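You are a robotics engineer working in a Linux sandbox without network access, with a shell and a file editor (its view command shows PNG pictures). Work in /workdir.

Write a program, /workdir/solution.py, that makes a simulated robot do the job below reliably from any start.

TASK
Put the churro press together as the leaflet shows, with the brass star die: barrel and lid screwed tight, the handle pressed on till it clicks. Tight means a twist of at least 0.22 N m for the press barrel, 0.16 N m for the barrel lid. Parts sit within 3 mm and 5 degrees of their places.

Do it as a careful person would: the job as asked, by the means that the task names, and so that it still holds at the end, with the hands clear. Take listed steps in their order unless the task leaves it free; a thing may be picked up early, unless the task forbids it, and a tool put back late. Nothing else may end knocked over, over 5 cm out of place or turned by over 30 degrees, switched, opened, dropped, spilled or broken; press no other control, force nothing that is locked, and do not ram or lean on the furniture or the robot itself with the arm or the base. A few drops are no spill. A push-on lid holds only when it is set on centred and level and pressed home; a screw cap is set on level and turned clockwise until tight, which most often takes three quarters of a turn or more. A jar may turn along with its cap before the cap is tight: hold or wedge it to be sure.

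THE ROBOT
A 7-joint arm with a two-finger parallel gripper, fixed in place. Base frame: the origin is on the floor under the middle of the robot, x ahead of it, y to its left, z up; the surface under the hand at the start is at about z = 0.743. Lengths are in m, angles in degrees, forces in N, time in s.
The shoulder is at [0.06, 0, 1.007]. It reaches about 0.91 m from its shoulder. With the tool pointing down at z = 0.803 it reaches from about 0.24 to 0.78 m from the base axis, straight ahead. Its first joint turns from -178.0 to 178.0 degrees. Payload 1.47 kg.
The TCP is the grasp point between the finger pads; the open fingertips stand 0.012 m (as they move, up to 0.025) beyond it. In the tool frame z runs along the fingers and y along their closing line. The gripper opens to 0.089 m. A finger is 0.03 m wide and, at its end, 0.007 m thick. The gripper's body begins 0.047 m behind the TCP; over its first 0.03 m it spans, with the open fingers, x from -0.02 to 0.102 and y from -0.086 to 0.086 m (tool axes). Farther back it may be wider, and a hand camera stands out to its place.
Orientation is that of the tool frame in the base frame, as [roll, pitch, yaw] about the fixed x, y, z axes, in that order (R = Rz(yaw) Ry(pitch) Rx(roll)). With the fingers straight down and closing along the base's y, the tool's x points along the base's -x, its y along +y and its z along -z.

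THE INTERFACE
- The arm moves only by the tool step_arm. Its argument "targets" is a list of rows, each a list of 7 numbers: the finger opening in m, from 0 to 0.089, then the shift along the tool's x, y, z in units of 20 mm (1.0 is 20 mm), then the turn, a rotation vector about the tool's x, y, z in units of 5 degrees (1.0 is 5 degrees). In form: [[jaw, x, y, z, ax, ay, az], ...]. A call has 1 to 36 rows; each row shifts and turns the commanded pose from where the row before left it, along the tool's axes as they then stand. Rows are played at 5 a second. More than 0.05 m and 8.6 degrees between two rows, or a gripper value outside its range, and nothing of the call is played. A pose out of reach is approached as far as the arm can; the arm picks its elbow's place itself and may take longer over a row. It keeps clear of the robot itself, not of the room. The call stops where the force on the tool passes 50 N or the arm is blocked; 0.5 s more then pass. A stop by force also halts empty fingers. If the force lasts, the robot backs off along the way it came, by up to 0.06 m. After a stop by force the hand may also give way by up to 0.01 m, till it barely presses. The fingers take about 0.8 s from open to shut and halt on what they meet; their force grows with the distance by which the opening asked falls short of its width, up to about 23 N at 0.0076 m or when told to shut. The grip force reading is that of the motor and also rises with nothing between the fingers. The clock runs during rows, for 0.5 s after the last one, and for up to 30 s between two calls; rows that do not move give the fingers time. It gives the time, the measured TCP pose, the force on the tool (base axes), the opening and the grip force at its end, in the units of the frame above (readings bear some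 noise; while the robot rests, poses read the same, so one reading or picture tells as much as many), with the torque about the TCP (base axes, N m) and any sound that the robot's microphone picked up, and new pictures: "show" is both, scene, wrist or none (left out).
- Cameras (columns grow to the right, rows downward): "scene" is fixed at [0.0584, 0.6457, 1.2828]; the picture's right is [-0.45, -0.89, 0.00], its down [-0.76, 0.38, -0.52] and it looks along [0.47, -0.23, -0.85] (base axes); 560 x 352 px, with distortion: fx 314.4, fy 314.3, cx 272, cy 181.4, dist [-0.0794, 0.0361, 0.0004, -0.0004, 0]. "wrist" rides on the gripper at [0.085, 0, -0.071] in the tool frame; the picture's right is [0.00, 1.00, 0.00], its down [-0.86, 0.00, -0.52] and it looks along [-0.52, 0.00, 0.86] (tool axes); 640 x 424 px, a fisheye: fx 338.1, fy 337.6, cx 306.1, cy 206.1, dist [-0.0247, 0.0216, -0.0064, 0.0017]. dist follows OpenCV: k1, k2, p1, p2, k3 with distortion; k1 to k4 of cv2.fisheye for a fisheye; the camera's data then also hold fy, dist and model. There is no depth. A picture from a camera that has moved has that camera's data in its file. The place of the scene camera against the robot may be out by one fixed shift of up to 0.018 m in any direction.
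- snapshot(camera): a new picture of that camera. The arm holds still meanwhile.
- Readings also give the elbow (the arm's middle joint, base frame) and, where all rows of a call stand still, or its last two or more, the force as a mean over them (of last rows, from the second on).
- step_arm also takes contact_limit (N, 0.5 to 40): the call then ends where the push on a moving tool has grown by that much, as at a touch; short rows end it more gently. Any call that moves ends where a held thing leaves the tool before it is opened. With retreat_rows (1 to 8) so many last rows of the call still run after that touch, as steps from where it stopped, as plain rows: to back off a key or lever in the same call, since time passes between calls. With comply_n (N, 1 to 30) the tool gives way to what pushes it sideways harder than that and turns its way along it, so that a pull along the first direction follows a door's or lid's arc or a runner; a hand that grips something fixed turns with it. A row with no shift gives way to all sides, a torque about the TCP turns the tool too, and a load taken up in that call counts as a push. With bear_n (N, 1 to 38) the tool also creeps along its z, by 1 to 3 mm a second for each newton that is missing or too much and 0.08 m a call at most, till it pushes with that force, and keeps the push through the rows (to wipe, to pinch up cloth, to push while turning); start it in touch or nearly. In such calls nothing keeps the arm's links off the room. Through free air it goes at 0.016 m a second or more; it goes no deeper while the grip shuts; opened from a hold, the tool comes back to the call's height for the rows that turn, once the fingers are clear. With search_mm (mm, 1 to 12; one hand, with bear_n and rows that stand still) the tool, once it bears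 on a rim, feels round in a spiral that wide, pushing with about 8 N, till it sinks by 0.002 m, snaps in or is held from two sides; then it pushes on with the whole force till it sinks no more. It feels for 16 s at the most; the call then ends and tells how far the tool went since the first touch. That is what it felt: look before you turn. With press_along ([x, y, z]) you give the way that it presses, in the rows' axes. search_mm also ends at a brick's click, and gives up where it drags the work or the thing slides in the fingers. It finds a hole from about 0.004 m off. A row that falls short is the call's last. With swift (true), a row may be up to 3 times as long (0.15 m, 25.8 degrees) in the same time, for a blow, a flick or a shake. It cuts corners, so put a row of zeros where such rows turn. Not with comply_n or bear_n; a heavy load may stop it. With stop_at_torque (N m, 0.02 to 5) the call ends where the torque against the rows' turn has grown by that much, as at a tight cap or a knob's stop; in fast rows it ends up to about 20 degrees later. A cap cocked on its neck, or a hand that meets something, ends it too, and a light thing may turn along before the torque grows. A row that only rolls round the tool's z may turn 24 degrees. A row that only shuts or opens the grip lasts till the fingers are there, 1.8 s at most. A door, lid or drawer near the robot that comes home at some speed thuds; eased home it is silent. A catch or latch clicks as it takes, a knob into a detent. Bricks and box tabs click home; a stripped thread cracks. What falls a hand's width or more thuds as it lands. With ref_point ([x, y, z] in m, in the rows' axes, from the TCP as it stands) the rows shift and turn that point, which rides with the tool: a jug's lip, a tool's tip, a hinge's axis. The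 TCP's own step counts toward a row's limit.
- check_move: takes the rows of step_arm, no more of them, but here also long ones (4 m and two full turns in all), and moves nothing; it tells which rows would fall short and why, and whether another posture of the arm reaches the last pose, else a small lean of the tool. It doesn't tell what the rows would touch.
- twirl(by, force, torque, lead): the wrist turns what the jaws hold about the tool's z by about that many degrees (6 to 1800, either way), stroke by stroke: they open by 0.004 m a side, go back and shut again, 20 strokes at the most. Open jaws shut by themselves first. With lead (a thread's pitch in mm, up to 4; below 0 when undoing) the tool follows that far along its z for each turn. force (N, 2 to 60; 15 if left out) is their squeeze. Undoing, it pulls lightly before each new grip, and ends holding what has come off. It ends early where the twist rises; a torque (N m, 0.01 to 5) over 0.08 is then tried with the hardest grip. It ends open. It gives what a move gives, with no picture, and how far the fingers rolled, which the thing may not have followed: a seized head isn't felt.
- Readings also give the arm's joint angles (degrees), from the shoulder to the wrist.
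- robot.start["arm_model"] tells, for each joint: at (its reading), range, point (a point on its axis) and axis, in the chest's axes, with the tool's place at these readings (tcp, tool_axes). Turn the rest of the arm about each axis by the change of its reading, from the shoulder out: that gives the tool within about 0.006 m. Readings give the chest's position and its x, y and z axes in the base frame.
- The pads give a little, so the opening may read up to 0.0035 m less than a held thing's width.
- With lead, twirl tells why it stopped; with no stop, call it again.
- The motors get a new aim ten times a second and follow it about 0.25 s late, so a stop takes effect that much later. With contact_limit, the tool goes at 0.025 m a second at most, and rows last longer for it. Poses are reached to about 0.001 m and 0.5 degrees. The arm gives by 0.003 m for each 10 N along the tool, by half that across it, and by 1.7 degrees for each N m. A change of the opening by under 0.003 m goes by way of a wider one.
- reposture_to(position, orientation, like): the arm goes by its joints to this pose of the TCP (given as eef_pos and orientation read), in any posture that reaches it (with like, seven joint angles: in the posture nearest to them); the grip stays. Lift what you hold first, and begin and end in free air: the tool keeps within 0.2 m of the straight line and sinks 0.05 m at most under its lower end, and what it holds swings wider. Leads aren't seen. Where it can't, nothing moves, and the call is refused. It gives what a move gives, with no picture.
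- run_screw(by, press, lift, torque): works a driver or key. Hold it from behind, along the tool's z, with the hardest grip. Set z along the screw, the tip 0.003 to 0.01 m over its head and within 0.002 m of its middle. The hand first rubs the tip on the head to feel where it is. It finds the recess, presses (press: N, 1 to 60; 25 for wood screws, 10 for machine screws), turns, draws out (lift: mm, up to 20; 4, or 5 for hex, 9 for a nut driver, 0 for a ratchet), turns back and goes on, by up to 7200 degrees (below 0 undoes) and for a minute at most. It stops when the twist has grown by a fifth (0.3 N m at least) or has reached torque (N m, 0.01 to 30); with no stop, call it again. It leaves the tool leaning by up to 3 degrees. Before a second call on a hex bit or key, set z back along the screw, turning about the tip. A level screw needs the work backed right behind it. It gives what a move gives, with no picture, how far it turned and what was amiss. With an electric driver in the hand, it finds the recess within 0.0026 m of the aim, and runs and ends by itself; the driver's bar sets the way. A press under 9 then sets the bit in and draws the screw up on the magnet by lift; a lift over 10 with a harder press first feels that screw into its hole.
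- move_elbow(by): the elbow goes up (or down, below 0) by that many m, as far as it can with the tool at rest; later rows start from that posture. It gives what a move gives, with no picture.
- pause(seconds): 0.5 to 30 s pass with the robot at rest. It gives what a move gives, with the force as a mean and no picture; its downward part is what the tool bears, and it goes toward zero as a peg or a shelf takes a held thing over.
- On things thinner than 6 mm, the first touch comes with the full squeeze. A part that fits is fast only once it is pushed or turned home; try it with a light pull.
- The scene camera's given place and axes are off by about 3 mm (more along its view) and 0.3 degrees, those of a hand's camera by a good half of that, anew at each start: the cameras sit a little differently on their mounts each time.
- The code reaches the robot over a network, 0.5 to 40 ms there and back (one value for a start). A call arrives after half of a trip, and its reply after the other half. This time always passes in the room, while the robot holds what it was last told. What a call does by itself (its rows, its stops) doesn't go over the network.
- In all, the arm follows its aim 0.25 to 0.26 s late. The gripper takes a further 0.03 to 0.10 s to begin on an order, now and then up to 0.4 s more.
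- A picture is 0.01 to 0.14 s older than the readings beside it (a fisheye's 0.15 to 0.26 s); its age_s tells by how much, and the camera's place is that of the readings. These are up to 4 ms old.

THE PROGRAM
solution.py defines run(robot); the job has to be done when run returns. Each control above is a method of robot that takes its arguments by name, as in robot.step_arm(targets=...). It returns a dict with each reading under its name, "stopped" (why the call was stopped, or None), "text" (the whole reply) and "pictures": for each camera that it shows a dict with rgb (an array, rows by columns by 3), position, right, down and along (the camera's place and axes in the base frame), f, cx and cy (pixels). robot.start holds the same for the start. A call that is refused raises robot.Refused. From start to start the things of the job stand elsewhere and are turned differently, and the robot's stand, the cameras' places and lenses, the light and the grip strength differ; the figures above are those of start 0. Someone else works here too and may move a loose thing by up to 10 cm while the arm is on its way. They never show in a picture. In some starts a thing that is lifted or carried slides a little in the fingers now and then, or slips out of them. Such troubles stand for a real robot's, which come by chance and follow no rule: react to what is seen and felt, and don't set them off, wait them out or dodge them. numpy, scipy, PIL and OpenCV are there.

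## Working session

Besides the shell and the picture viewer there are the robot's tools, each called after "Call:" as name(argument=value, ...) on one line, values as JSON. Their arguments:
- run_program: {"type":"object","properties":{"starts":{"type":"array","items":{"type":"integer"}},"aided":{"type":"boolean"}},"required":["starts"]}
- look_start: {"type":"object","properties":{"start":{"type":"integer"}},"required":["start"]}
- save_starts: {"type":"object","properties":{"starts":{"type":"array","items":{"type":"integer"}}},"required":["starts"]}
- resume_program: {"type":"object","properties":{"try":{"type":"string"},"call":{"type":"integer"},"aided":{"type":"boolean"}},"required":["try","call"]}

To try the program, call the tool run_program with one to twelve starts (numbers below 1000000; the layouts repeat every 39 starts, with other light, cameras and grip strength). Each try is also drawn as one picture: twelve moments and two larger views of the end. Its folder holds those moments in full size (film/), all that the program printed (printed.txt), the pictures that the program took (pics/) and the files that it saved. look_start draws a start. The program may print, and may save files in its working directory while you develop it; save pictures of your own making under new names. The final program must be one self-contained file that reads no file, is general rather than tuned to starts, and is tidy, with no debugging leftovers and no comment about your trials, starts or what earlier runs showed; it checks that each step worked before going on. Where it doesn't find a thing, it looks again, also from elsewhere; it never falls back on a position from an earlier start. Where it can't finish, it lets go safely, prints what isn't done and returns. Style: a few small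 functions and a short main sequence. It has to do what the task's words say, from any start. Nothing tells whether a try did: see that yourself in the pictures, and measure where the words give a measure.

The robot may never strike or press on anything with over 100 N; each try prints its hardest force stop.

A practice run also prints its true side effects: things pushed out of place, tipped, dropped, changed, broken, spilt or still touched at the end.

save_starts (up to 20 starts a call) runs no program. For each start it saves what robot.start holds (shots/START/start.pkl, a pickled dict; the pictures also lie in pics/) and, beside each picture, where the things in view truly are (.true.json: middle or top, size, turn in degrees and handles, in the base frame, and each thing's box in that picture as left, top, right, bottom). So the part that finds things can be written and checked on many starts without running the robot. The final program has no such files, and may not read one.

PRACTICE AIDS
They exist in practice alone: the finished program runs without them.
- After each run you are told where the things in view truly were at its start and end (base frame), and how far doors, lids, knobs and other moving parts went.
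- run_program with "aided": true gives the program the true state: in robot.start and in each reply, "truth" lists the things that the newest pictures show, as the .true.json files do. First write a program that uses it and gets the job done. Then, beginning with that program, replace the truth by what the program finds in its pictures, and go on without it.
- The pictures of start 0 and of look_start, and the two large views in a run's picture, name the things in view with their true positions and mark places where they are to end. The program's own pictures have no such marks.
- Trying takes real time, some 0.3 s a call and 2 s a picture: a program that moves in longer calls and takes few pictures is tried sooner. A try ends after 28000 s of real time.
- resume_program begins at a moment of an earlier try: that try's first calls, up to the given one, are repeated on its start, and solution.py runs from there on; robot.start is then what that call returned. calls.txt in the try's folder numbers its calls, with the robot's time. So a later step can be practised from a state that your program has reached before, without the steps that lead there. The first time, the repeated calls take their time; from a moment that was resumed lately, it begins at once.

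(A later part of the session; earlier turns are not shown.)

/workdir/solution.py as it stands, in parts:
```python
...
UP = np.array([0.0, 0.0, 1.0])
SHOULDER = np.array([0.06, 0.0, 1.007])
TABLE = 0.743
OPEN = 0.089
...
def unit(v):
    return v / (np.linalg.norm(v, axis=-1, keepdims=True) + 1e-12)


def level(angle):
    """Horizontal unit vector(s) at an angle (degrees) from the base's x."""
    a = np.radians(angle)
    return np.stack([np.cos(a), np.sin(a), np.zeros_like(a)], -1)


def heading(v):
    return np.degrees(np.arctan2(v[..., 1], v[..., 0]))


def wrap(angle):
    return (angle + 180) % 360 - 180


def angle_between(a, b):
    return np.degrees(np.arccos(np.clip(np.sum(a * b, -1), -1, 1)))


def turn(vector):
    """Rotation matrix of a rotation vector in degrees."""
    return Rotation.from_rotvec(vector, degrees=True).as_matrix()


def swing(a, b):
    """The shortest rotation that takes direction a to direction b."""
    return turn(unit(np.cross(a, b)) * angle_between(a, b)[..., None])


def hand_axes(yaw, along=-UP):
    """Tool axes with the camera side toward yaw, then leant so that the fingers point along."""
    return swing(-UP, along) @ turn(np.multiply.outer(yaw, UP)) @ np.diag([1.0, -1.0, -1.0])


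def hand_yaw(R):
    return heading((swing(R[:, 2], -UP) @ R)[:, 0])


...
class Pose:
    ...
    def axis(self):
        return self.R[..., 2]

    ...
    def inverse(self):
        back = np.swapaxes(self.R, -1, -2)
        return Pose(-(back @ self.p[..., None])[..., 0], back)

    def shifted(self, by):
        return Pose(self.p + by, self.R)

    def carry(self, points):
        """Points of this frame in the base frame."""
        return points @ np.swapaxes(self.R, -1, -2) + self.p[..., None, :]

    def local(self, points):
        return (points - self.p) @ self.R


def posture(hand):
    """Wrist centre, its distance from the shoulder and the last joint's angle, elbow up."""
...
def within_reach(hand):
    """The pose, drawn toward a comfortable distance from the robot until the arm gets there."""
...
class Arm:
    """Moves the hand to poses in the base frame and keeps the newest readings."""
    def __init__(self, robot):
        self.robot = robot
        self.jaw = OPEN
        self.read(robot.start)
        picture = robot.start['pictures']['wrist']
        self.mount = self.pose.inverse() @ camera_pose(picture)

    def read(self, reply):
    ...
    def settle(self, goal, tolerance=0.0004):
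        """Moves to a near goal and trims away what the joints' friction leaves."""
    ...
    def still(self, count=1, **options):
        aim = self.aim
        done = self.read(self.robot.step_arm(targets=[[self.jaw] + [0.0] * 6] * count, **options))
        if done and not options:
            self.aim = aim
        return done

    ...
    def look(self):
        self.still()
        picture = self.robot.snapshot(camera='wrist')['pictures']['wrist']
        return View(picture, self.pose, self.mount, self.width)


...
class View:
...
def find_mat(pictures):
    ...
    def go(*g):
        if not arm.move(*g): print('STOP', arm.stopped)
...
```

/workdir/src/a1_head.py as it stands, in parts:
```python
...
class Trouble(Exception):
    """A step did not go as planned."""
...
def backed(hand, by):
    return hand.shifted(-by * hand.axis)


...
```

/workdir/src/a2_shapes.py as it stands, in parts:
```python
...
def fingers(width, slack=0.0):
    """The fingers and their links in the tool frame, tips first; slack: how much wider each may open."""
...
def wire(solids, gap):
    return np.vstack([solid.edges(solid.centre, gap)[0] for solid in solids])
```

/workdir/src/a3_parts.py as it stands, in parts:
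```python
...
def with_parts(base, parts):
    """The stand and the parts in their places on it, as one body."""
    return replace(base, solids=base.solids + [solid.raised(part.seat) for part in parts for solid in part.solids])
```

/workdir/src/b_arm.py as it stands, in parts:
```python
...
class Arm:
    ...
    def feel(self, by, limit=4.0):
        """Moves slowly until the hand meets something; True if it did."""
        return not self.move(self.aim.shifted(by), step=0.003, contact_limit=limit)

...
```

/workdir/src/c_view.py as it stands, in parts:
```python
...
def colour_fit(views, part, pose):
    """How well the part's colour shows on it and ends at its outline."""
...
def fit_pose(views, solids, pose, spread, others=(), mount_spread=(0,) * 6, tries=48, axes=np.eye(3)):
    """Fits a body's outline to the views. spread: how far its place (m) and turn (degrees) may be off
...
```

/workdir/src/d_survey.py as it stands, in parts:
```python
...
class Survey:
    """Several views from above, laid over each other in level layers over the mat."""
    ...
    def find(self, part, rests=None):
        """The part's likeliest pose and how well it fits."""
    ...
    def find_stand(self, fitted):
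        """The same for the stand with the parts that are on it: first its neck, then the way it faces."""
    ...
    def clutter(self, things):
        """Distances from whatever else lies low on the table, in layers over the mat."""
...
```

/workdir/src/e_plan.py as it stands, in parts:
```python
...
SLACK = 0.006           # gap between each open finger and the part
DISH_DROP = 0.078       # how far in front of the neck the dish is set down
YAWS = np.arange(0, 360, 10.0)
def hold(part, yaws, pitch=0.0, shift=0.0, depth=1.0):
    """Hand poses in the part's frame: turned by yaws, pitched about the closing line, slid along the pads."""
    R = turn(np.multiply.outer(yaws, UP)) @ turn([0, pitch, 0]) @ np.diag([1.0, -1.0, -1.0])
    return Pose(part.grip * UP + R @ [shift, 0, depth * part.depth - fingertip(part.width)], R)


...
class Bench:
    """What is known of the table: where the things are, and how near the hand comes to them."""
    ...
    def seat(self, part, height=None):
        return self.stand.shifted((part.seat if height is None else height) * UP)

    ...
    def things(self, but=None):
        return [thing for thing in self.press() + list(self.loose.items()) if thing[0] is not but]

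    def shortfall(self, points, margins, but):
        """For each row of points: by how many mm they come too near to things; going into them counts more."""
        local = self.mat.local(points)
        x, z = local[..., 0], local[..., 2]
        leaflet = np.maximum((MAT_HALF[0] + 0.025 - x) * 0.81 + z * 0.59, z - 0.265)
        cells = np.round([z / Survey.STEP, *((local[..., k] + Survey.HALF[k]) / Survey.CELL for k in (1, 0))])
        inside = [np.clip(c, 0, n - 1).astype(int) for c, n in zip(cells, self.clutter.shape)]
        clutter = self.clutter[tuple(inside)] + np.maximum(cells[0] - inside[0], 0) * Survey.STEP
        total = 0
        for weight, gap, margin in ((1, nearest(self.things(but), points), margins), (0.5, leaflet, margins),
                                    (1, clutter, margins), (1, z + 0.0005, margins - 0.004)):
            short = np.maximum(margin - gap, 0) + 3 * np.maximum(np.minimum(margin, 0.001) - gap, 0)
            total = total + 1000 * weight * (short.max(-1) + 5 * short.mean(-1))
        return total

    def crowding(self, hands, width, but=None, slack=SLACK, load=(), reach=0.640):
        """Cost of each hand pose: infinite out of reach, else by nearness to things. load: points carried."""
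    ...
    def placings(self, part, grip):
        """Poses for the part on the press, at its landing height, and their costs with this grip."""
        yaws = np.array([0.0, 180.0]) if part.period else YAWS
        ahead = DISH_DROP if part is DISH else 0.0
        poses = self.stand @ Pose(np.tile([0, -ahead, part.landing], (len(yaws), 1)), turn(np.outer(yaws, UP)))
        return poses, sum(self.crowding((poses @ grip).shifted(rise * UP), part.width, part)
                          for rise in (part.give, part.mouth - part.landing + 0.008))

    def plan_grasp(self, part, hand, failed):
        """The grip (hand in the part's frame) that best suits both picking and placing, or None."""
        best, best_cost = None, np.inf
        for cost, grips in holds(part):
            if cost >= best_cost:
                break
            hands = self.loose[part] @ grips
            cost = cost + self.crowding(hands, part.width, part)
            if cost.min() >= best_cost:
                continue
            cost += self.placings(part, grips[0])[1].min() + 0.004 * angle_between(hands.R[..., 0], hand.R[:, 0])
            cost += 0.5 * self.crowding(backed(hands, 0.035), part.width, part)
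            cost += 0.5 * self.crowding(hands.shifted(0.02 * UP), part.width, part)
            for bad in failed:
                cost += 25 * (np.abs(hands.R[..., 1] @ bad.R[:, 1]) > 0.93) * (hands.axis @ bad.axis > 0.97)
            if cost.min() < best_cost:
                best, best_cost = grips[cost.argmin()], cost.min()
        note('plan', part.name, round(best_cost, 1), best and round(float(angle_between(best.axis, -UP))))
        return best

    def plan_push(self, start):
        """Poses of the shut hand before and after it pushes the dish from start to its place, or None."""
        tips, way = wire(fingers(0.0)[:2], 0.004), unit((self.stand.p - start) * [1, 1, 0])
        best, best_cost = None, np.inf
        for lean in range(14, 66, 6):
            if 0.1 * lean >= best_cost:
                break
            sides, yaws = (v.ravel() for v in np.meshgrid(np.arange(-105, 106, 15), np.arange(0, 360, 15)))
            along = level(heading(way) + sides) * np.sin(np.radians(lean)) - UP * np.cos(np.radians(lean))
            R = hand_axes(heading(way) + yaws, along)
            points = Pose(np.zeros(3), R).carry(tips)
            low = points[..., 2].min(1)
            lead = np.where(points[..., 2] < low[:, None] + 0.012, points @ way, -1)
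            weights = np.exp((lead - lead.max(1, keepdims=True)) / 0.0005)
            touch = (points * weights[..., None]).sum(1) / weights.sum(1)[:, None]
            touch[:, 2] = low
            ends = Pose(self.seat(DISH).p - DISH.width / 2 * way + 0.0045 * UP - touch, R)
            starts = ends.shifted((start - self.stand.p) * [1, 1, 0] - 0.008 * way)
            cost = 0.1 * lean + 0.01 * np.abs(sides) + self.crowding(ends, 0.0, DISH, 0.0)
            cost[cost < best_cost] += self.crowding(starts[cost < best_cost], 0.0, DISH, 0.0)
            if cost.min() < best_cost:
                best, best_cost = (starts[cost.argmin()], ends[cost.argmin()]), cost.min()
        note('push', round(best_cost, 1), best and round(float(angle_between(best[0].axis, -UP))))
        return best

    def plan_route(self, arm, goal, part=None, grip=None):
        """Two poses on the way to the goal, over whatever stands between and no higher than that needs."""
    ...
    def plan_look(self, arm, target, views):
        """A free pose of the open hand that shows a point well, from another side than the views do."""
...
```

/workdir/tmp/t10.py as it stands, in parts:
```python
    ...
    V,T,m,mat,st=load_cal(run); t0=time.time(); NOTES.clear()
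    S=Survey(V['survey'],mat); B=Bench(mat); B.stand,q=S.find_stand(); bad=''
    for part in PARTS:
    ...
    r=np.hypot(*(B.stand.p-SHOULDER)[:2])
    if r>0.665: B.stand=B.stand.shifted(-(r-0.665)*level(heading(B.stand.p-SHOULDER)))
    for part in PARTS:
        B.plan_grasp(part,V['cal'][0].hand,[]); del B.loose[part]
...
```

```bash
cd /workdir && cat >> src/e_plan.py <<'EOF'

    def plan_shift(self):
        """A way to draw the stand toward the robot if work on it would be at the arm's limit, or None."""
        def excess(shift):
            neck = self.stand.p + shift - SHOULDER
            dish = neck - DISH_DROP * self.stand.R[:, 1]
            return np.maximum(np.hypot(*neck.T[:2]) - 0.665, np.hypot(*dish.T[:2]) - 0.675).clip(0)

        if excess(np.zeros(3)) < 0.002:
            return None
        ways = level(heading(SHOULDER - self.stand.p) + np.arange(-60, 61, 10))
        shifts = np.vstack([ways * length for length in (0.012, 0.02, 0.028, 0.036, 0.043)])
        plate = wire(STAND.solids[2:3], 0.008)
        costs = self.shortfall(self.stand.shifted(shifts).carry(plate[plate[:, 2] > 0.005]), 0.005, STAND)
        return shifts[np.argmin(2 * costs + 1000 * excess(shifts) + 50 * np.linalg.norm(shifts, axis=1))]
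EOF
cat > src/f_act.py <<'EOF'


# ---------------------------------------------------------------- looking about

def travel(arm, bench, goal, part=None, grip=None):
    if goal is None:
        raise Trouble('no pose of the hand is in reach')
    arm.go(*bench.plan_route(arm, goal, part, grip), goal)


def rise(arm):
    """Takes the hand straight up, over everything on the table."""
    arm.go(within_reach(arm.aim.shifted(max(TABLE + 0.3 - arm.aim.p[2], 0) * UP)))


def locate_mat(arm):
    """Finds the mat in the first pictures, else in pictures from all round."""
    found = find_mat(arm.robot.start['pictures'].values())
    for bearing in (0, 50, -50):
        if not found:
            arm.go(Pose(0.3 * level(bearing) + 1.15 * UP, hand_axes(bearing, unit(level(bearing) - UP))))
            found = find_mat([arm.look().picture])
    if not found:
        raise Trouble('the work mat is not in sight')
    mat, arm.gain = found
    return mat


def survey(arm, mat, attempt):
    """Five views of the mat from above; each attempt takes them from other places."""
    rise(arm)
    arm.jaw, views, out = 0.0, [], mat.R[:, 0]
    middle = mat.p + (0.44 + 0.03 * (attempt % 2)) * UP + 0.04 * min(attempt, 1) * level(137.0 * attempt)
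    for ahead, aside, lean in ((-0.07, 0.15, 0.3), (0.07, 0.15, 0.55), (0, 0, 0.45),
                               (-0.07, -0.15, 0.3), (0.07, -0.15, 0.55)):
        R = hand_axes(heading(out), unit(lean * out - UP))
        arm.go(within_reach(Pose(middle + mat.R @ [ahead, aside, 0] - R @ arm.mount.p, R)))
        views.append(arm.look())
    return Survey(views, (find_mat([view.picture for view in views]) or [mat])[0])


def take_stock(arm, bench, attempt):
    """Finds the stand, the parts that are not on it yet, and whatever else lies about."""
    found = survey(arm, bench.mat, attempt)
    bench.mat, (stand, quality) = found.mat, found.find_stand(bench.fitted)
    note('stand', quality, stand)
    if quality < 0.2:
        raise Trouble('the stand is not in sight')
    bench.stand, known, bench.loose = stand, bench.loose, {}
    for part in PARTS[len(bench.fitted):]:
        pose, quality = found.find(part)
        if part in known:
            pose, quality = max((pose, quality), locate(found.views, part, known[part], bench.press()), key=score)
        note('found', part, quality, pose)
        if quality > 0.2:
            bench.loose[part] = pose
    bench.clutter = found.clutter(bench.things())
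    return found.views


def look_at(arm, bench, target, count):
    arm.jaw, views = OPEN, []
    for _ in range(count):
        travel(arm, bench, bench.plan_look(arm, target, views))
        views.append(arm.look())
    return views


def calibrate(arm, bench, views):
    """Corrects the camera's place on the hand by fitting the stand to views from all sides."""
    views = look_at(arm, bench, bench.stand.p + 0.06 * UP, 3) + views
    bench.stand, quality = fit_pose(views, with_parts(STAND, bench.fitted).solids, bench.stand,
                                    (0.002, 0.002, 0.0002, 0, 0, 1), (), (0.002, 0.002, 0.002, 0.15, 0.15, 0.15))
    note('calibrated', quality, bench.stand)
    locate_press(views[:3], bench)


def score(found):
    return found[1]


def refit(views, part, guess, spread, others=(), axes=np.eye(3)):
    """The part's pose near a guess, or farther off if that fits badly, and how well the last view agrees."""
    best = guess, 0.0
    for scale in (1, 3):
        if best[1] < 0.45:
            pose, quality = fit_pose(views, part.solids, guess, np.multiply(spread, scale), others, axes=axes)
            best = max(best, (pose, quality / (1 + 0.05 * scale)), key=score)
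    return best[0], fit_pose(views[-1:], part.solids, best[0], (0,) * 6, others, tries=1)[1]


def locate(views, part, guess, others):
    """The same for a part that rests somewhere; one that seems nearly upright is taken to be so."""
    spin = 4 if part.period or guess.axis[2] < 0.9 else 0
    pose, quality = refit(views, part, guess, (0.0025, 0.0025, 0.002, 4, 4, spin), others)
    if angle_between(pose.axis, UP) < 2.5:
        upright = Pose(pose.p + (pose.axis - UP) * part.height / 2, swing(pose.axis, UP) @ pose.R)
        pose, _ = fit_pose(views, part.solids, upright, (0.0005, 0.0005, 0.0005, 0, 0, spin / 4), others, tries=4)
    return pose, quality * colour_fit(views[-1:], part, pose)


def locate_press(views, bench, others=()):
    press = with_parts(STAND, bench.fitted)
    pose, quality = refit(views, press, bench.stand, (0.001, 0.001, 0, 0, 0, 1), others)
    note('press', quality, pose)
    if quality < 0.25:
        raise Trouble('the press is not where it was')
    bench.stand = pose


def inspect(arm, bench, part):
    """Looks from two sides how a part that was let go sits on the press."""
    views = look_at(arm, bench, bench.loose[part].p + part.height * UP, 2)
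    locate_press(views, bench, [(part, bench.loose[part])])
    pose, quality = locate(views, part, bench.loose[part], bench.press())
    note('inspect', part, quality, pose)
    if quality < 0.1:
        raise Trouble(f'the {part.name} is not where it was let go')
    bench.loose[part] = pose


# ---------------------------------------------------------------- handling

def close_on(arm, part, hand):
    """Goes in along the fingers and grips; if that fails, comes out again and gives False."""
    arm.settle(backed(hand, 0.035))
    outside = arm.aim
    arm.feel(0.035 * hand.axis)
    note('reached', part, (hand.p - arm.pose.p) @ hand.R)
    if (hand.p - arm.pose.p) @ hand.axis < 0.0025:
        arm.grip(0.0)
        note('gripped', part, arm.width)
        if abs(arm.width - part.width) < 0.004:
            return True
    arm.grip(part.width + 2 * SLACK)
    arm.go(outside, step=0.01)
    return False


def let_go(arm, part):
    arm.grip(part.width + 2 * SLACK)
    arm.go(backed(arm.aim, 0.035), step=0.01)


def draw_nearer(arm, bench):
    """Slides the stand a little toward the robot, by its neck, where the arm's reach calls for that."""
    shift = bench.plan_shift()
    if shift is None:
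        return
    hands = Pose(bench.stand.p, np.eye(3)) @ hold(NECK, heading(shift) + np.array([90.0, -90.0]))
    hand = hands[np.argmin(bench.crowding(hands, NECK.width) + bench.crowding(hands.shifted(shift), NECK.width, STAND))]
    arm.jaw = NECK.width + 2 * SLACK
    travel(arm, bench, backed(hand, 0.035))
    if close_on(arm, NECK, hand):
        start = arm.pose.p
        arm.move(arm.aim.shifted(shift), step=0.003, contact_limit=30)
        bench.stand = bench.stand.shifted((arm.pose.p - start) * [1, 1, 0])
        let_go(arm, NECK)
        locate_press(look_at(arm, bench, bench.stand.p + 0.06 * UP, 2), bench)


def fetch(arm, bench, part):
    """Picks the part up; gives the hand's pose in the part's frame."""
    failed = []
    while part in bench.loose and len(failed) < 3:
        views = look_at(arm, bench, bench.loose[part].p + bench.loose[part].axis * part.grip, 2)
        pose, quality = locate(views, part, bench.loose[part], bench.things(part))
        note('located', part, quality, pose)
        if quality < 0.15:
            raise Trouble(f'the {part.name} is not where it was')
        bench.loose[part] = pose
        grip = bench.plan_grasp(part, arm.pose, failed)
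        arm.jaw = part.width + 2 * SLACK
        travel(arm, bench, grip and backed(pose @ grip, 0.035))
        pose, quality = locate(views + [arm.look()], part, pose, bench.things(part))
        note('located', part, quality, pose)
        if quality < 0.15:
            raise Trouble(f'the {part.name} is not where it was')
        if close_on(arm, part, pose @ grip):
            grip = pose.inverse() @ arm.pose
            arm.go(arm.aim.shifted(0.03 * UP), step=0.008)
            return grip
        failed.append(pose @ grip)
    raise Trouble(f'the {part.name} could not be picked up')


def check_grip(view, part, grip):
    """The grip as the view shows it, for a part may slide in the fingers."""
    spread = 0.0015, 0.0003, 0.002, 0.7, 3, 3 if part.period else 0
    pose, quality = refit([view], part, view.hand @ grip.inverse(), spread, axes=view.hand.R)
    note('held', part, quality, pose, (view.hand.inverse() @ pose).p - grip.inverse().p)
    if quality < 0.2:
        raise Trouble(f'the {part.name} does not sit in the fingers as it should')
    return pose.inverse() @ view.hand


def lower(arm, part, grip, place):
    """Lowers the held part from over the press to its place, feeling round if it sticks; True if it got there."""
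    def over():
        return (arm.pose @ grip.inverse()).p[2] - place.p[2]

    start = part.mouth - part.landing + 0.005
    arm.settle((place @ grip).shifted(start * UP), grip.inverse().p)
    arm.feel(-(start + 0.002) * UP)
    note('lowered', part, over(), arm.force, arm.stopped)
    if over() > part.give + 0.003 * (part is HANDLE):
        arm.still(3, bear_n=5, search_mm=3, press_along=(-UP @ arm.pose.R).tolist())
        note('searched', part, over(), arm.force, arm.stopped)
        if over() > part.give:
            arm.feel(-(over() + 0.002) * UP)
            note('lowered', part, over(), arm.force, arm.stopped)
    if part is HANDLE and over() < 0.006:
        arm.feel(-0.01 * UP, 14.0)
        note('pressed', part, over(), arm.force, arm.sounds)
    return over() <= part.give


def put_on(arm, bench, part, grip):
    """Carries the held part to the press, sets it in its place and lets go."""
    for _ in range(4):
        place = bench.plan_place(part, grip, arm.pose)
        hover = within_reach((place @ grip).shifted((part.mouth - part.landing + 0.03) * UP))
        travel(arm, bench, hover, part, grip)
        view = arm.look()
        grip = check_grip(view, part, grip)
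        locate_press([view], bench, [(part, view.hand @ grip.inverse())])
        place = bench.plan_place(part, grip, arm.pose)
        if angle_between((place @ grip).R[:, 0], arm.pose.R[:, 0]) < 20 and lower(arm, part, grip, place):
            bench.loose[part] = place
            let_go(arm, part)
            return inspect(arm, bench, part)
    raise Trouble(f'the {part.name} would not go in')


def screw(arm, bench, part):
    """Turns a part that sits on its thread clockwise until it is tight."""
    height = min(bench.loose[part].p[2] - TABLE, part.landing)
    hands = bench.seat(part, height) @ hold(part, YAWS)
    hand = hands[np.argmin(bench.crowding(hands, part.width, part) + 0.01 * np.abs(posture(hands)[2] + 60))]
    arm.jaw = part.width + 2 * SLACK
    travel(arm, bench, backed(hand, 0.035))
    if not close_on(arm, part, hand):
        raise Trouble(f'the {part.name} could not be gripped for turning')
    arm.read(arm.robot.twirl(by=360 * THREAD_LENGTH / THREAD_PITCH + 200, force=20, torque=0.8 * part.torque,
                             lead=1000 * THREAD_PITCH))
    note('twirled', part, arm.stopped, arm.roll, arm.pose.p[2])
    arm.grip(0.0)
    rest, twist = arm.torque[2], 0.0
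    for _ in range(60):
        arm.go(Pose(arm.aim.p, turn(-0.4 * UP) @ arm.aim.R))
        twist = arm.torque[2] - rest
        note('twist', round(twist, 2), round(float(hand_yaw(arm.pose.R)), 1))
        if twist > part.torque:
            break
    bench.loose[part] = bench.seat(part)
    let_go(arm, part)
    inspect(arm, bench, part)
    if twist < part.torque:
        raise Trouble(f'the {part.name} did not come tight')


def slide_in(arm, bench):
    """Pushes the dish along the stand's plate, under the die, until it meets the pins."""
    start, end = bench.plan_push(bench.loose[DISH].p) or (None, None)
    arm.jaw = 0.0
    travel(arm, bench, start and backed(start, 0.03))
    arm.feel(0.03 * start.axis)
    arm.settle(start)
    way = unit(end.p - start.p)
    arm.feel(end.p - start.p + 0.002 * way)
    note('pushed', (arm.pose.p - end.p) @ way, arm.force, arm.stopped)
    bench.loose[DISH] = bench.seat(DISH).shifted(min((arm.pose.p - end.p) @ way, 0) * way)
    arm.go(arm.aim.shifted(-0.02 * way), backed(arm.aim.shifted(-0.02 * way), 0.05), step=0.015)
    inspect(arm, bench, DISH)


def assemble(arm, bench, part):
    """One step of the leaflet, taken up wherever the part is now."""
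    if not bench.landed(part):
        put_on(arm, bench, part, fetch(arm, bench, part))
    if bench.landed(part) and part.torque:
        screw(arm, bench, part)
    if bench.landed(part) and part is DISH:
        slide_in(arm, bench)
    if not bench.seated(part):
        raise Trouble(f'the {part.name} does not sit right')
    bench.fitted.append(part)
    del bench.loose[part]


def run(robot):
    arm = Arm(robot)
    bench = Bench(locate_mat(arm))
    for attempt in range(4):
        try:
            views = take_stock(arm, bench, attempt)
            if not attempt:
                calibrate(arm, bench, views)
                draw_nearer(arm, bench)
            for part in PARTS[len(bench.fitted):]:
                assemble(arm, bench, part)
            break
        except Trouble as trouble:
            print(trouble)
            note('TROUBLE', trouble)
            if arm.jaw == 0 and arm.width > 0.004:
                break
    rise(arm)
    print('left to do:', [part.name for part in PARTS[len(bench.fitted):]])
EOF
python - <<'EOF'
def sub(f, a, b):
    s=open(f).read(); assert s.count(a)==1, (f,a); open(f,'w').write(s.replace(a,b))
f='/workdir/src/e_plan.py'
sub(f,'''    def shortfall(self''','''    def offset(self, part):
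        """Where a part is from its place in the press, in the stand's axes; far off unless it is upright."""
        if part not in self.loose or angle_between(self.loose[part].axis, UP) > 4:
            return np.ones(3)
        return self.seat(part).local(self.loose[part].p)

    def seated(self, part):
        x, y, z = self.offset(part)
        askew = part.period and abs(self.loose[part].R[:, 0] @ self.stand.R[:, 1]) > np.sin(np.radians(4))
        return np.hypot(x, y) < 0.0022 and abs(z) < 0.002 and not askew

    def landed(self, part):
        """True if the part is on the press, ready to be screwed or slid home."""
        x, y, z = self.offset(part)
        if part is DISH:
            return abs(x) < 0.008 and -DISH_DROP - 0.012 < y < 0.002 and abs(z) < 0.003
        return np.hypot(x, y) < 0.0022 and -0.002 < z < part.landing - part.seat + 0.002

    def shortfall(self''')
sub(f,'''    def plan_grasp(self''','''    def plan_place(self, part, grip, hand):
        poses, costs = self.placings(part, grip)
        return poses[np.argmin(costs + 0.02 * angle_between((poses @ grip).R[..., 0], hand.R[:, 0]))]

    def plan_grasp(self''')
sub(f,'''            touch[:, 2] = low
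''','''            breadth = np.sqrt((((points - touch[:, None]) @ np.cross(UP, way)) ** 2 * weights).sum(1) / weights.sum(1))
            touch[:, 2] = low
''')
sub(f,"cost = 0.1 * lean + 0.01 * np.abs(sides) + self.crowding(ends, 0.0, DISH, 0.0)","cost = 0.1 * lean + 0.01 * np.abs(sides) + 1000 * (0.004 - breadth).clip(0)\n            cost += self.crowding(ends, 0.0, DISH, 0.0)")
EOF
cat > dev/wrap.py <<'EOF'


# ================= dev wrapper
import pickle, time, traceback
TN={'seal':'barrel seal','star die':'star die','barrel':'press barrel','plunger':'press plunger','lid':'barrel lid','handle':'wooden handle','drip dish':'drip dish','stand':'churro press stand'}
DEV=dict(T={},arm=None,log=[],calls=0,t=0,f=None,last='')
def fmt(a, part):
    if isinstance(a, Part): return a.name
    if isinstance(a, Pose):
        t=DEV['T'].get(TN.get(part.name) if part else 'churro press stand'); s='[%.4f %.4f %.4f t%.1f y%.1f]'%(*a.p,angle_between(a.axis,UP),heading(a.R[:,0]))
        if t and part: s+=' err(%.1f %.1f %.1f) T t%s y%s'%(*(a.p+a.axis*t['size'][2]/2-t['centre'])*1e3,t['tilt'],t['yaw'])
        elif t: s+=' err(%.1f %.1f) y%s'%(*(a.p-0.025*level(t['yaw']+90.)-t['centre'])[:2]*1e3,t['yaw'])
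        return s
    if isinstance(a,(float,np.floating)): return '%.4g'%a
    if isinstance(a,np.ndarray): return '('+' '.join('%.1f'%v for v in (a*1e3 if abs(a).max()<0.05 else a))+')'
    return str(a)[:110]
def note(*a):
    part=next((x for x in a if isinstance(x,Part)),None)
    if a[0]=='twist' and DEV['last']=='twist': DEV['f'].write(' %s@%s'%a[1:])
    else: DEV['f'].write('\n%d %.0fs '%(DEV['calls'],DEV['t'])+' '.join(fmt(x,part) for x in a))
    DEV['last']=a[0]; DEV['f'].flush()
class Spy:
    def __init__(s,r): s.r=r; s.start=r.start; s.Refused=r.Refused
    def __getattr__(s,n):
        def call(**k):
            r=getattr(s.r,n)(**k); DEV['calls']+=1; DEV['t']=r.get('time',DEV['t'])
            if n=='snapshot':
                for t in r.get('truth',[]):
                    o=DEV['T'].get(t['name'])
                    if o and 'divider' not in t['name'] and np.linalg.norm(np.subtract(t['centre'],o['centre']))>0.004 and not (DEV['arm'].jaw==0 and DEV['arm'].width>0.004): note('truth',t['name'],o['centre'],'->',t['centre'],'tilt',t['tilt'])
                    DEV['T'][t['name']]=t
                a=DEV['arm']; p={k:v for k,v in r['pictures'][k['camera']].items() if k!='rgb'}
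                DEV['log'].append(dict(call=DEV['calls'],pic=p,p=a.pose.p,R=a.pose.R,w=a.width,truth=r.get('truth'),mount=(a.mount.p,a.mount.R),gain=a.gain))
            elif n!='check_move':
                if r.get('heard'): note('heard',r['heard'])
                if r['stopped'] and not set(k)&{'contact_limit','bear_n','torque'}: note('STOP',r['stopped'])
                DEV['q']=r['joint angles']
            return r
        return call
_init=Arm.__init__; _move=Arm.move; _run=run
def init(s,r): DEV['arm']=s; _init(s,r)
def move(s,*g,**k):
    ok=_move(s,*g,**k)
    e=np.linalg.norm(s.pose.p-g[-1].p); a=Rotation.from_matrix(s.pose.R.T@g[-1].R).magnitude()*57.3
    if ok and (e>0.004 or a>2): note('SHORT',e,a,DEV['q'],'model roll',float(posture(g[-1])[2]),'span',float(posture(g[-1])[1]))
    return ok
Arm.__init__=init; Arm.move=move
def run(robot):
    DEV['f']=open('notes.txt','w')
    try: _run(Spy(robot))
    except Exception: note('CRASH'); DEV['f'].write(traceback.format_exc()); print(traceback.format_exc()[-400:])
    note('end','cpu',time.process_time()); pickle.dump(DEV['log'],open('log.pkl','wb'))
EOF
cat > build.sh <<'EOF'
#!/bin/bash
cd /workdir
if [ "$1" = final ]; then cat src/*.py | grep -v '^ *note(' > solution.py; else cat src/*.py dev/wrap.py > solution.py; fi
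python -c "import ast;ast.parse(open('/workdir/solution.py').read())" && wc -l solution.py
EOF
chmod +x build.sh; ./build.sh
sed -i 's/S.find_stand()/S.find_stand([])/' tmp/t10.py
python - <<'EOF'
s=open('/workdir/tmp/t10.py').read()
s=s.replace("    if r>0.665: B.stand=B.stand.shifted(-(r-0.665)*level(heading(B.stand.p-SHOULDER)))\n","    sh=B.plan_shift()\n    if sh is not None: B.stand=B.stand.shifted(sh); bad+=' shift %.3f %.0f'%(np.linalg.norm(sh),wrap(heading(sh)-heading(SHOULDER-B.stand.p)))\n")
s=s.replace("S=Survey(V['survey'],mat)","mat=find_mat([v.picture for v in V['survey']])[0]; S=Survey(V['survey'],mat)")
open('/workdir/tmp/t10.py','w').write(s)
EOF
(python tmp/t10.py 0 > tmp/o0 2>&1 &  python tmp/t10.py 1 > tmp/o1 2>&1; wait); cat tmp/o0 tmp/o1
```

```text
1220 solution.py
_start0 r0.56 seal 0.3/0  die 0.2/0 rrel 0.0/0 nger 0.9/7 lid 0.0/0 ndle 0.0/0 dish 2.6/14 push 4.4/44 4s 3s  drip dish e1 q0.38
_start2 r0.50 seal 0.4/0  die 0.1/0 rrel 0.0/0 nger 0.0/0 lid 0.0/0 ndle 0.0/0 dish 2.2/14 push 4.4/44 4s 3s 
_start6 r0.70 seal 0.2/0  die 19.9/35 rrel 0.0/0 nger 1.3/7 lid 0.0/0 ndle 0.5/0 dish 2.2/14 push 4.4/44 5s 7s  star die e1 q0.32 shift 0.043 -21
start42 r0.68 seal 0.2/0  die 0.0/0 rrel 0.0/0 nger 0.0/0 lid 0.0/0 ndle 0.0/0 dish 2.2/14 push 9.0/50 5s 3s  shift 0.043 11
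start49 r0.62 seal 0.2/0  die 2.1/14 rrel 0.0/0 nger 0.0/0 lid 0.0/0 ndle 0.3/0 dish 3.5/7 push 4.4/44 4s 4s 
start56 r0.68 seal 0.3/0  die 0.0/0 rrel 0.8/7 nger 2.6/21 lid 0.0/0 ndle 0.0/0 dish 2.3/14 push 4.4/44 4s 3s  shift 0.012 0
start64 r0.51 seal 0.3/0  die 0.1/0 rrel 0.0/0 nger 0.0/0 lid 0.0/0 ndle 0.5/0 dish 2.2/14 push 4.4/44 3s 3s 
start71 r0.65 seal 0.3/0  die 0.1/0 rrel 0.9/7 nger 0.9/7 lid 0.0/0 ndle 0.0/0 dish 3.7/7 push 4.4/44 3s 3s 
start75 r0.54 seal 0.4/0  die 0.2/0 rrel 0.0/0 nger 0.0/0 lid 0.0/0 ndle 0.3/0 dish 4.5/14 push 9.7/56 3s 4s 
start13 r0.71 seal 0.2/0  die 3.9/28 rrel 0.9/7 nger 1.7/14 lid 1.2/7 ndle 2.8/14 dish 2.3/14 push 4.4/44 4s 4s  shift 0.028 21
_start4 r0.51 seal 0.3/0  die 22.1/42 rrel 0.0/0 nger 2.2/14 lid 0.0/0 ndle 6.7/0 dish 2.2/14 push 10.7/62 4s 12s  star die e3 q0.37
_start7 r0.50 seal 0.2/0  die 0.3/0 rrel 0.0/0 nger 0.0/0 lid 2.9/21 ndle 1.1/7 dish 2.2/14 push 4.7/44 5s 4s 
start48 r0.68 seal 0.4/0  die 0.3/0 rrel 3.0/21 nger 0.9/7 lid 0.0/0 ndle 0.0/0 dish 2.5/14 push 4.4/44 4s 4s  star die e3 q0.50 shift 0.020 -10
start50 r0.49 seal 0.2/0  die 0.0/0 rrel 0.0/0 nger 0.1/0 lid 0.0/0 ndle 0.0/0 dish 2.4/14 push 4.4/44 4s 3s 
start59 r0.56 seal 0.4/0  die 0.0/0 rrel 0.0/0 nger 0.0/0 lid 0.0/0 ndle 0.1/0 dish 2.2/14 push 4.4/44 3s 2s 
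start68 r0.66 seal 0.2/0  die 1.2/7 rrel 0.9/7 nger 0.9/7 lid 0.0/0 ndle 0.4/0 dish 2.5/14 push 4.4/44 3s 3s 
start73 r0.65 seal 0.2/0  die 0.1/0 rrel 0.0/0 nger 0.0/0 lid 0.9/7 ndle 0.0/0 dish 4.0/7 push 21.0/50 3s 4s  star die e3 q0.45 shift 0.043 0
start77 r0.66 seal 0.2/0  die 0.0/0 rrel 3.5/28 nger 0.9/7 lid 0.0/0 ndle 0.0/0 dish 2.6/14 push 4.4/44 3s 3s 
```

Call:
run_program(starts=[0,30], aided=true)

```text
start 0: the program ran to its end; ended at 422 s after 275 calls; force stops 0; side effects: none; picture: runs/017_start0/film.png
truly, at the start (base frame, m): churro press stand middle [0.359, 0.443, 0.776], turned -46.0 degrees; barrel seal middle [0.318, 0.302, 0.75], turned -54.0 degrees; star die middle [0.053, 0.429, 0.758], turned 117.0 degrees; press plunger middle [0.171, 0.699, 0.806], turned -155.0 degrees; drip dish middle [0.158, 0.329, 0.751], turned -65.0 degrees; press barrel middle [0.209, 0.405, 0.798], turned -139.0 degrees; barrel lid middle [0.448, 0.316, 0.754], turned 5.0 degrees; wooden handle middle [0.305, 0.194, 0.753], turned 121.0 degrees; round die middle [0.162, 0.459, 0.763], turned -45.0 degrees; scourer pack middle [-0.011, 0.59, 0.757], turned 48.0 degrees; descaler tub middle [0.068, 0.673, 0.76], turned -39.0 degrees; churro press leaflet middle [0.489, 0.707, 0.873], turned -44.0 degrees
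truly, at the end (base frame, m): churro press stand middle [0.359, 0.444, 0.776], turned -47.0 degrees; barrel seal middle [0.378, 0.461, 0.799], turned -64.0 degrees; press plunger middle [0.377, 0.461, 0.883], turned -156.0 degrees; drip dish middle [0.158, 0.329, 0.751], turned -65.0 degrees; press barrel middle [0.377, 0.461, 0.856], turned -147.0 degrees; barrel lid middle [0.448, 0.316, 0.754], turned 5.0 degrees; wooden handle middle [0.305, 0.194, 0.753], turned 121.0 degrees; churro press leaflet middle [0.489, 0.707, 0.873], turned -44.0 degrees
truly, parts that move: brown carton right bottom flap turns from 90 (shut) to 0 (open) degrees: -0 at the start, -0 to -0 on the way, -0 at the end; brown carton right wall turns from 90 (shut) to 0 (open) degrees: 2 at the start, 2 to 2 on the way, 2 at the end; brown carton back bottom flap turns from 90 (shut) to 0 (open) degrees: 0 at the start, 0 to 0 on the way, 0 at the end; brown carton right top flap turns from 90 (shut) to 0 (open) degrees: -0 at the start, -0 to -0 on the way, -0 at the end
the seal is not where it was
the plunger is not where it was let go
the plunger could not be picked up
the plunger could not be picked up
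left to do: ['plunger', 'lid', 'handle', 'drip dish']

start 30: the program ran to its end; ended at 389 s after 261 calls; force stops 0; side effects: none; picture: runs/017_start30/film.png
truly, at the start (base frame, m): churro press stand middle [0.599, 0.185, 0.776], turned -90.0 degrees; barrel seal middle [0.462, -0.023, 0.745], turned -98.0 degrees; star die middle [0.331, 0.396, 0.756], turned 123.0 degrees; press plunger middle [0.543, 0.374, 0.809], turned -57.0 degrees; drip dish middle [0.342, 0.034, 0.751], turned -90.0 degrees; press barrel middle [0.639, 0.353, 0.798], turned -170.0 degrees; barrel lid middle [0.595, -0.048, 0.754], turned -140.0 degrees; wooden handle middle [0.437, 0.165, 0.753], turned -93.0 degrees; round die middle [0.439, 0.31, 0.763], turned -90.0 degrees; scourer pack middle [0.409, 0.525, 0.757], turned 3.0 degrees; descaler tub middle [0.524, 0.528, 0.76], turned -84.0 degrees; tablet pack middle [0.404, 0.615, 0.758], turned -2.0 degrees
truly, at the end (base frame, m): churro press stand middle [0.598, 0.185, 0.776], turned -91.0 degrees; barrel seal middle [0.624, 0.185, 0.799], turned -99.0 degrees; press plunger middle [0.623, 0.185, 0.883], turned -58.0 degrees; drip dish middle [0.342, 0.034, 0.751], turned -90.0 degrees; press barrel middle [0.623, 0.184, 0.856], turned -176.0 degrees; barrel lid middle [0.595, -0.048, 0.754], turned -140.0 degrees; wooden handle middle [0.437, 0.165, 0.753], turned -93.0 degrees; churro press leaflet middle [0.847, 0.259, 0.873], turned -84.0 degrees; round die middle [0.439, 0.31, 0.763], turned -90.0 degrees
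truly, parts that move: brown carton right bottom flap turns from 90 (shut) to 0 (open) degrees: -0 at the start, -0 to -0 on the way, -0 at the end; brown carton right wall turns from 90 (shut) to 0 (open) degrees: 2 at the start, 2 to 2 on the way, 2 at the end; brown carton back bottom flap turns from 90 (shut) to 0 (open) degrees: 0 at the start, 0 to 0 on the way, 0 at the end; brown carton right top flap turns from 90 (shut) to 0 (open) degrees: -0 at the start, -0 to -0 on the way, -0 at the end
the plunger is not where it was let go
the plunger could not be picked up
the plunger could not be picked up
the plunger could not be picked up
left to do: ['plunger', 'lid', 'handle', 'drip dish']
```

```bash
cd /workdir && cat runs/017_start0/notes.txt | cut -c1-330 | head -75; grep -E 'twist|twirl|lowered|searched' runs/017_start30/notes.txt | cut -c1-400
```

```text
16 16s stand 0.4243 [0.3784 0.4626 0.7430 t0.0 y-46.2] err(1.4 2.3) y-46.0
16 16s found seal 0.6972 [0.3195 0.3037 0.7449 t8.0 y44.8] err(1.4 2.0 -3.2) T t10 y-54.0
16 16s found star die 0.5263 [0.0575 0.4319 0.7410 t7.5 y45.0] err(2.8 1.6 -1.2) T t11 y117.0
16 16s found barrel 0.5326 [0.2115 0.4073 0.7407 t0.6 y45.0] err(2.3 1.7 -2.3) T t0 y-139.0
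16 16s found plunger 0.5927 [0.1735 0.6992 0.7416 t0.9 y45.0] err(1.7 0.9 1.6) T t0 y-155.0
16 16s found lid 0.6288 [0.4486 0.3185 0.7414 t2.0 y45.0] err(1.0 2.4 -1.1) T t0 y5.0
16 16s found handle 0.523 [0.3038 0.1953 0.7409 t9.6 y121.1] err(0.3 2.2 -1.8) T t0 y121.0
16 16s found drip dish 0.4843 [0.1606 0.3317 0.7407 t5.0 y45.0] err(2.1 2.2 -1.8) T t5 y-65.0
17 24s SHORT 0.006246 0.2 [48.5, 23.3, 8.5, 104.0, -4.3, 53.1, 29.0] model roll 25.46 span 0.4964
25 38s calibrated 0.5037 [0.3769 0.4607 0.7431 t0.0 y-46.3] err(-0.1 0.3) y-46.0
25 38s press 0.5464 [0.3769 0.4607 0.7431 t0.0 y-46.3] err(-0.1 0.3) y-46.0
31 55s located seal 0.5657 [0.3180 0.3017 0.7481 t10.3 y44.6] err(-0.2 0.0 0.0) T t10 y-54.0
31 55s plan seal 0.3 0
34 58s located seal 0.5666 [0.3179 0.3017 0.7481 t10.3 y44.6] err(-0.2 0.0 0.1) T t10 y-54.0
42 66s reached seal (0.1 -0.6 1.1)
43 68s STOP stopped in row 1: the held thing left the tool; the commanded pose is now the measured one
43 68s gripped seal 0
45 71s SHORT 0.004534 0.7056 [34.8, 8.7, 18.9, 136.8, -15.8, 42.4, 141.1] model roll 138.5 span 0.3566
46 72s SHORT 0.004937 0.5914 [31.2, 3.2, 18.0, 143.5, -1.5, 34.0, 140.3] model roll 139.5 span 0.325
48 73s truth barrel seal [0.318, 0.302, 0.75] -> [0.337, 0.301, 0.749] tilt 8
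49 81s SHORT 0.004587 0.6714 [21.4, 3.3, 27.9, 143.6, -2.1, 34.0, -99.2] model roll -100.5 span 0.325
51 82s located seal 0.05825 [0.3346 0.2960 0.7504 t13.1 y44.8] err(-2.9 -4.8 3.3) T t8 y-69.0
51 82s TROUBLE the seal is not where it was
52 84s SHORT 0.004691 0.5101 [22.1, -17.5, 23.6, 121.4, 7.5, 75.3, -107.4] model roll -100.5 span 0.428
56 90s SHORT 0.004874 0.5776 [23.8, 13.4, 65.4, 94.8, -35.0, 61.1, 53.8] model roll 45.59 span 0.5225
59 93s SHORT 0.005155 0.8656 [20.5, -27.8, 39.5, 121.6, 13.8, 57.7, 10.1] model roll 30.07 span 0.4263
62 95s SHORT 0.006249 0.6692 [22.8, -39.7, 16.5, 130.4, 13.8, 72.2, -10.4] model roll 3.501 span 0.3863
65 97s SHORT 0.004883 0.7716 [18.9, -16.6, 24.9, 120.4, 10.2, 46.8, -5.6] model roll 3.001 span 0.4298
67 98s stand 0.467 [0.3767 0.4607 0.7430 t0.0 y-46.1] err(-0.3 0.4) y-46.0
67 98s found seal 0.7298 [0.3370 0.3006 0.7478 t8.3 y44.9] err(-0.1 -0.2 0.8) T t8 y-69.0
67 98s found star die 0.5447 [0.0540 0.4307 0.7416 t7.4 y44.8] err(-0.0 -0.0 -0.6) T t11 y117.0
67 98s found barrel 0.5397 [0.2097 0.4052 0.7434 t0.2 y45.0] err(0.6 -0.0 0.4) T t0 y-139.0
67 98s found plunger 0.6148 [0.1707 0.6989 0.7403 t0.0 y45.0] err(-0.3 -0.1 0.3) T t0 y-155.0
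67 98s found lid 0.6804 [0.4475 0.3163 0.7432 t1.4 y45.0] err(-0.3 0.1 0.7) T t0 y5.0
67 98s found handle 0.5239 [0.3023 0.1928 0.7434 t9.1 y121.1] err(-1.3 -0.3 0.7) T t0 y121.0
67 98s found drip dish 0.4384 [0.1582 0.3293 0.7425 t3.5 y45.0] err(-0.2 -0.1 -0.0) T t5 y-65.0
68 110s SHORT 0.004947 0.8541 [21.5, 5.8, 25.7, 140.8, -3.6, 34.8, -10.0] model roll -12.63 span 0.3365
71 115s SHORT 0.004221 0.5389 [12.8, 5.7, 34.4, 141.3, -5.4, 34.6, -128.7] model roll -132.6 span 0.3365
73 116s located seal 0.6039 [0.3373 0.3006 0.7474 t8.5 y44.9] err(0.1 -0.2 0.4) T t8 y-69.0
73 116s plan seal 0.6 0
74 120s SHORT 0.00404 0.7964 [25.2, 8.5, 25.9, 138.1, -17.9, 38.7, -19.8] model roll -23.5 span 0.3505
76 121s located seal 0.6596 [0.3374 0.3006 0.7473 t8.8 y44.9] err(0.2 -0.1 0.3) T t8 y-69.0
78 123s SHORT 0.004112 0.7398 [25.6, 8.9, 25.9, 137.2, -18.7, 39.8, -19.1] model roll -23.25 span 0.3532
79 124s SHORT 0.005251 0.7139 [25.4, 8.7, 25.8, 137.4, -18.6, 39.7, -19.3] model roll -23.39 span 0.3537
80 124s SHORT 0.004769 0.7398 [25.4, 8.7, 25.9, 137.1, -18.5, 39.9, -19.4] model roll -23.43 span 0.3547
81 125s SHORT 0.005038 0.7398 [25.6, 8.9, 25.9, 137.0, -18.6, 40.0, -19.2] model roll -23.44 span 0.355
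82 126s SHORT 0.004686 0.7139 [25.5, 8.9, 25.8, 136.9, -18.6, 40.0, -19.3] model roll -23.53 span 0.3547
83 126s SHORT 0.004913 0.7139 [25.4, 8.7, 25.9, 137.1, -18.5, 39.9, -19.4] model roll -23.54 span 0.3543
84 129s SHORT 0.00452 0.7139 [26.2, 13.9, 23.6, 137.7, -24.1, 35.1, -15.3] model roll -22.16 span 0.3498
84 129s reached seal (-0.1 0.7 1.1)
85 131s gripped seal 0.0589
87 134s SHORT 0.004846 0.7272 [31.1, 26.6, 27.9, 103.5, -13.9, 54.5, -19.4] model roll -28.98 span 0.4954
89 135s held seal 0.515 [0.3725 0.4598 0.8348 t2.8 y44.0] err(0.5 -0.1 -0.2) T t3 y-69.0 (-0.7 -1.2 0.1)
89 135s press 0.5229 [0.3769 0.4607 0.7430 t0.0 y-46.5] err(-0.0 0.3) y-46.0
91 137s SHORT 0.0048 0.7792 [31.0, 27.3, 27.1, 107.0, -15.3, 48.1, -18.1] model roll -28.5 span 0.4823
92 138s SHORT 0.004161 0.7792 [31.0, 27.4, 27.1, 106.6, -15.2, 48.4, -18.3] model roll -28.58 span 0.4833
93 139s SHORT 0.004562 0.7792 [31.0, 27.4, 27.1, 106.6, -15.2, 48.4, -18.3] model roll -28.6 span 0.4835
94 140s SHORT 0.004888 0.7792 [31.0, 27.4, 27.1, 106.6, -15.2, 48.4, -18.3] model roll -28.61 span 0.4837
95 140s SHORT 0.005221 0.7792 [31.0, 27.4, 27.1, 106.6, -15.2, 48.4, -18.3] model roll -28.62 span 0.484
96 141s SHORT 0.005083 0.7792 [30.9, 27.4, 27.1, 106.6, -15.2, 48.4, -18.4] model roll -28.64 span 0.4842
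97 143s lowered seal 9.933e-05 (-0.2 0.0 -0.2) stopped in row 7: the force on the tool changed by as much as was asked; the commanded pose now lies on the ro
102 147s truth barrel seal [0.372, 0.46, 0.837] -> [0.378, 0.461, 0.799] tilt 0
105 152s press 0.5361 [0.3770 0.4606 0.7430 t0.0 y-46.5] err(0.0 0.3) y-46.0
105 152s inspect seal 0.2819 [0.3778 0.4611 0.7962 t0.0 y43.5] err(-0.2 0.1 -0.8) T t0 y-63.0
111 166s located star die 0.5278 [0.0554 0.4314 0.7416 t10.3 y45.1] err(0.4 0.3 -0.6) T t11 y117.0
111 166s plan star die 0 0
114 169s located star die 0.545 [0.0557 0.4317 0.7417 t11.4 y45.1] err(0.5 0.4 -0.6) T t11 y117.0
122 178s reached star die (0.4 0.2 -0.5)
123 179s gripped star die 0.0462
127 185s held star die 0.6264 [0.3765 0.4587 0.8393 t1.0 y43.5] err(0.2 -0.4 -0.7) T t0 y115.0 (-0.8 0.1 0.1)
127 185s press 0.4943 [0.3767 0.4605 0.7430 t0.0 y-46.3] err(-0.3 0.1) y-46.0
135 194s lowered star die 0.001882 (-0.2 1.2 -0.4) stopped in row 11: the force on the tool changed by as much as was asked; the commanded pose now lies on the r
140 199s truth star die [0.376, 0.459, 0.856] -> [0.377, 0.461, 0.801] tilt 0
143 204s press 0.4193 [0.3771 0.4607 0.7430 t0.0 y-46.4] err(0.2 0.3) y-46.0
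56 88s lowered seal 0.000219 (-0.4 -0.7 0.8) stopped in row 7: the force on the tool changed by as much as was asked; the commanded pose now lies on the ro
94 136s lowered star die 0.004629 (3.7 1.1 -2.4) stopped in row 11: the force on the tool changed by as much as was asked; the commanded pose now lies on the r
131 181s lowered barrel -0.0006186 (0.2 0.4 -1.8) stopped in row 6: the force on the tool changed by as much as was asked; the commanded pose now lies on the ro
145 250s twirled barrel the twist at the wrist rose to the torque asked for 83.7 0.904
147 252s twist 0.08 -70.1 -0.06@-70.2 -0.03@-70.7 0.05@-71.2 0.08@-71.6 0.14@-72.0 0.02@-72.2 0.03@-72.6 0.04@-72.9 0.01@-73.3 0.16@-73.6 0.21@-74.0 0.22@-74.4 0.19@-74.8 0.15@-75.1 0.22@-75.7 0.13@-75.8 0.28@-76.4 0.18@-76.5 0.2@-77.0 0.23@-77.5 0.36@-77.9
204 321s lowered plunger 0.0006311 (-0.1 0.0 -0.2) stopped in row 34: the force on the tool changed by as much as was asked; the commanded pose now lies on the r
```

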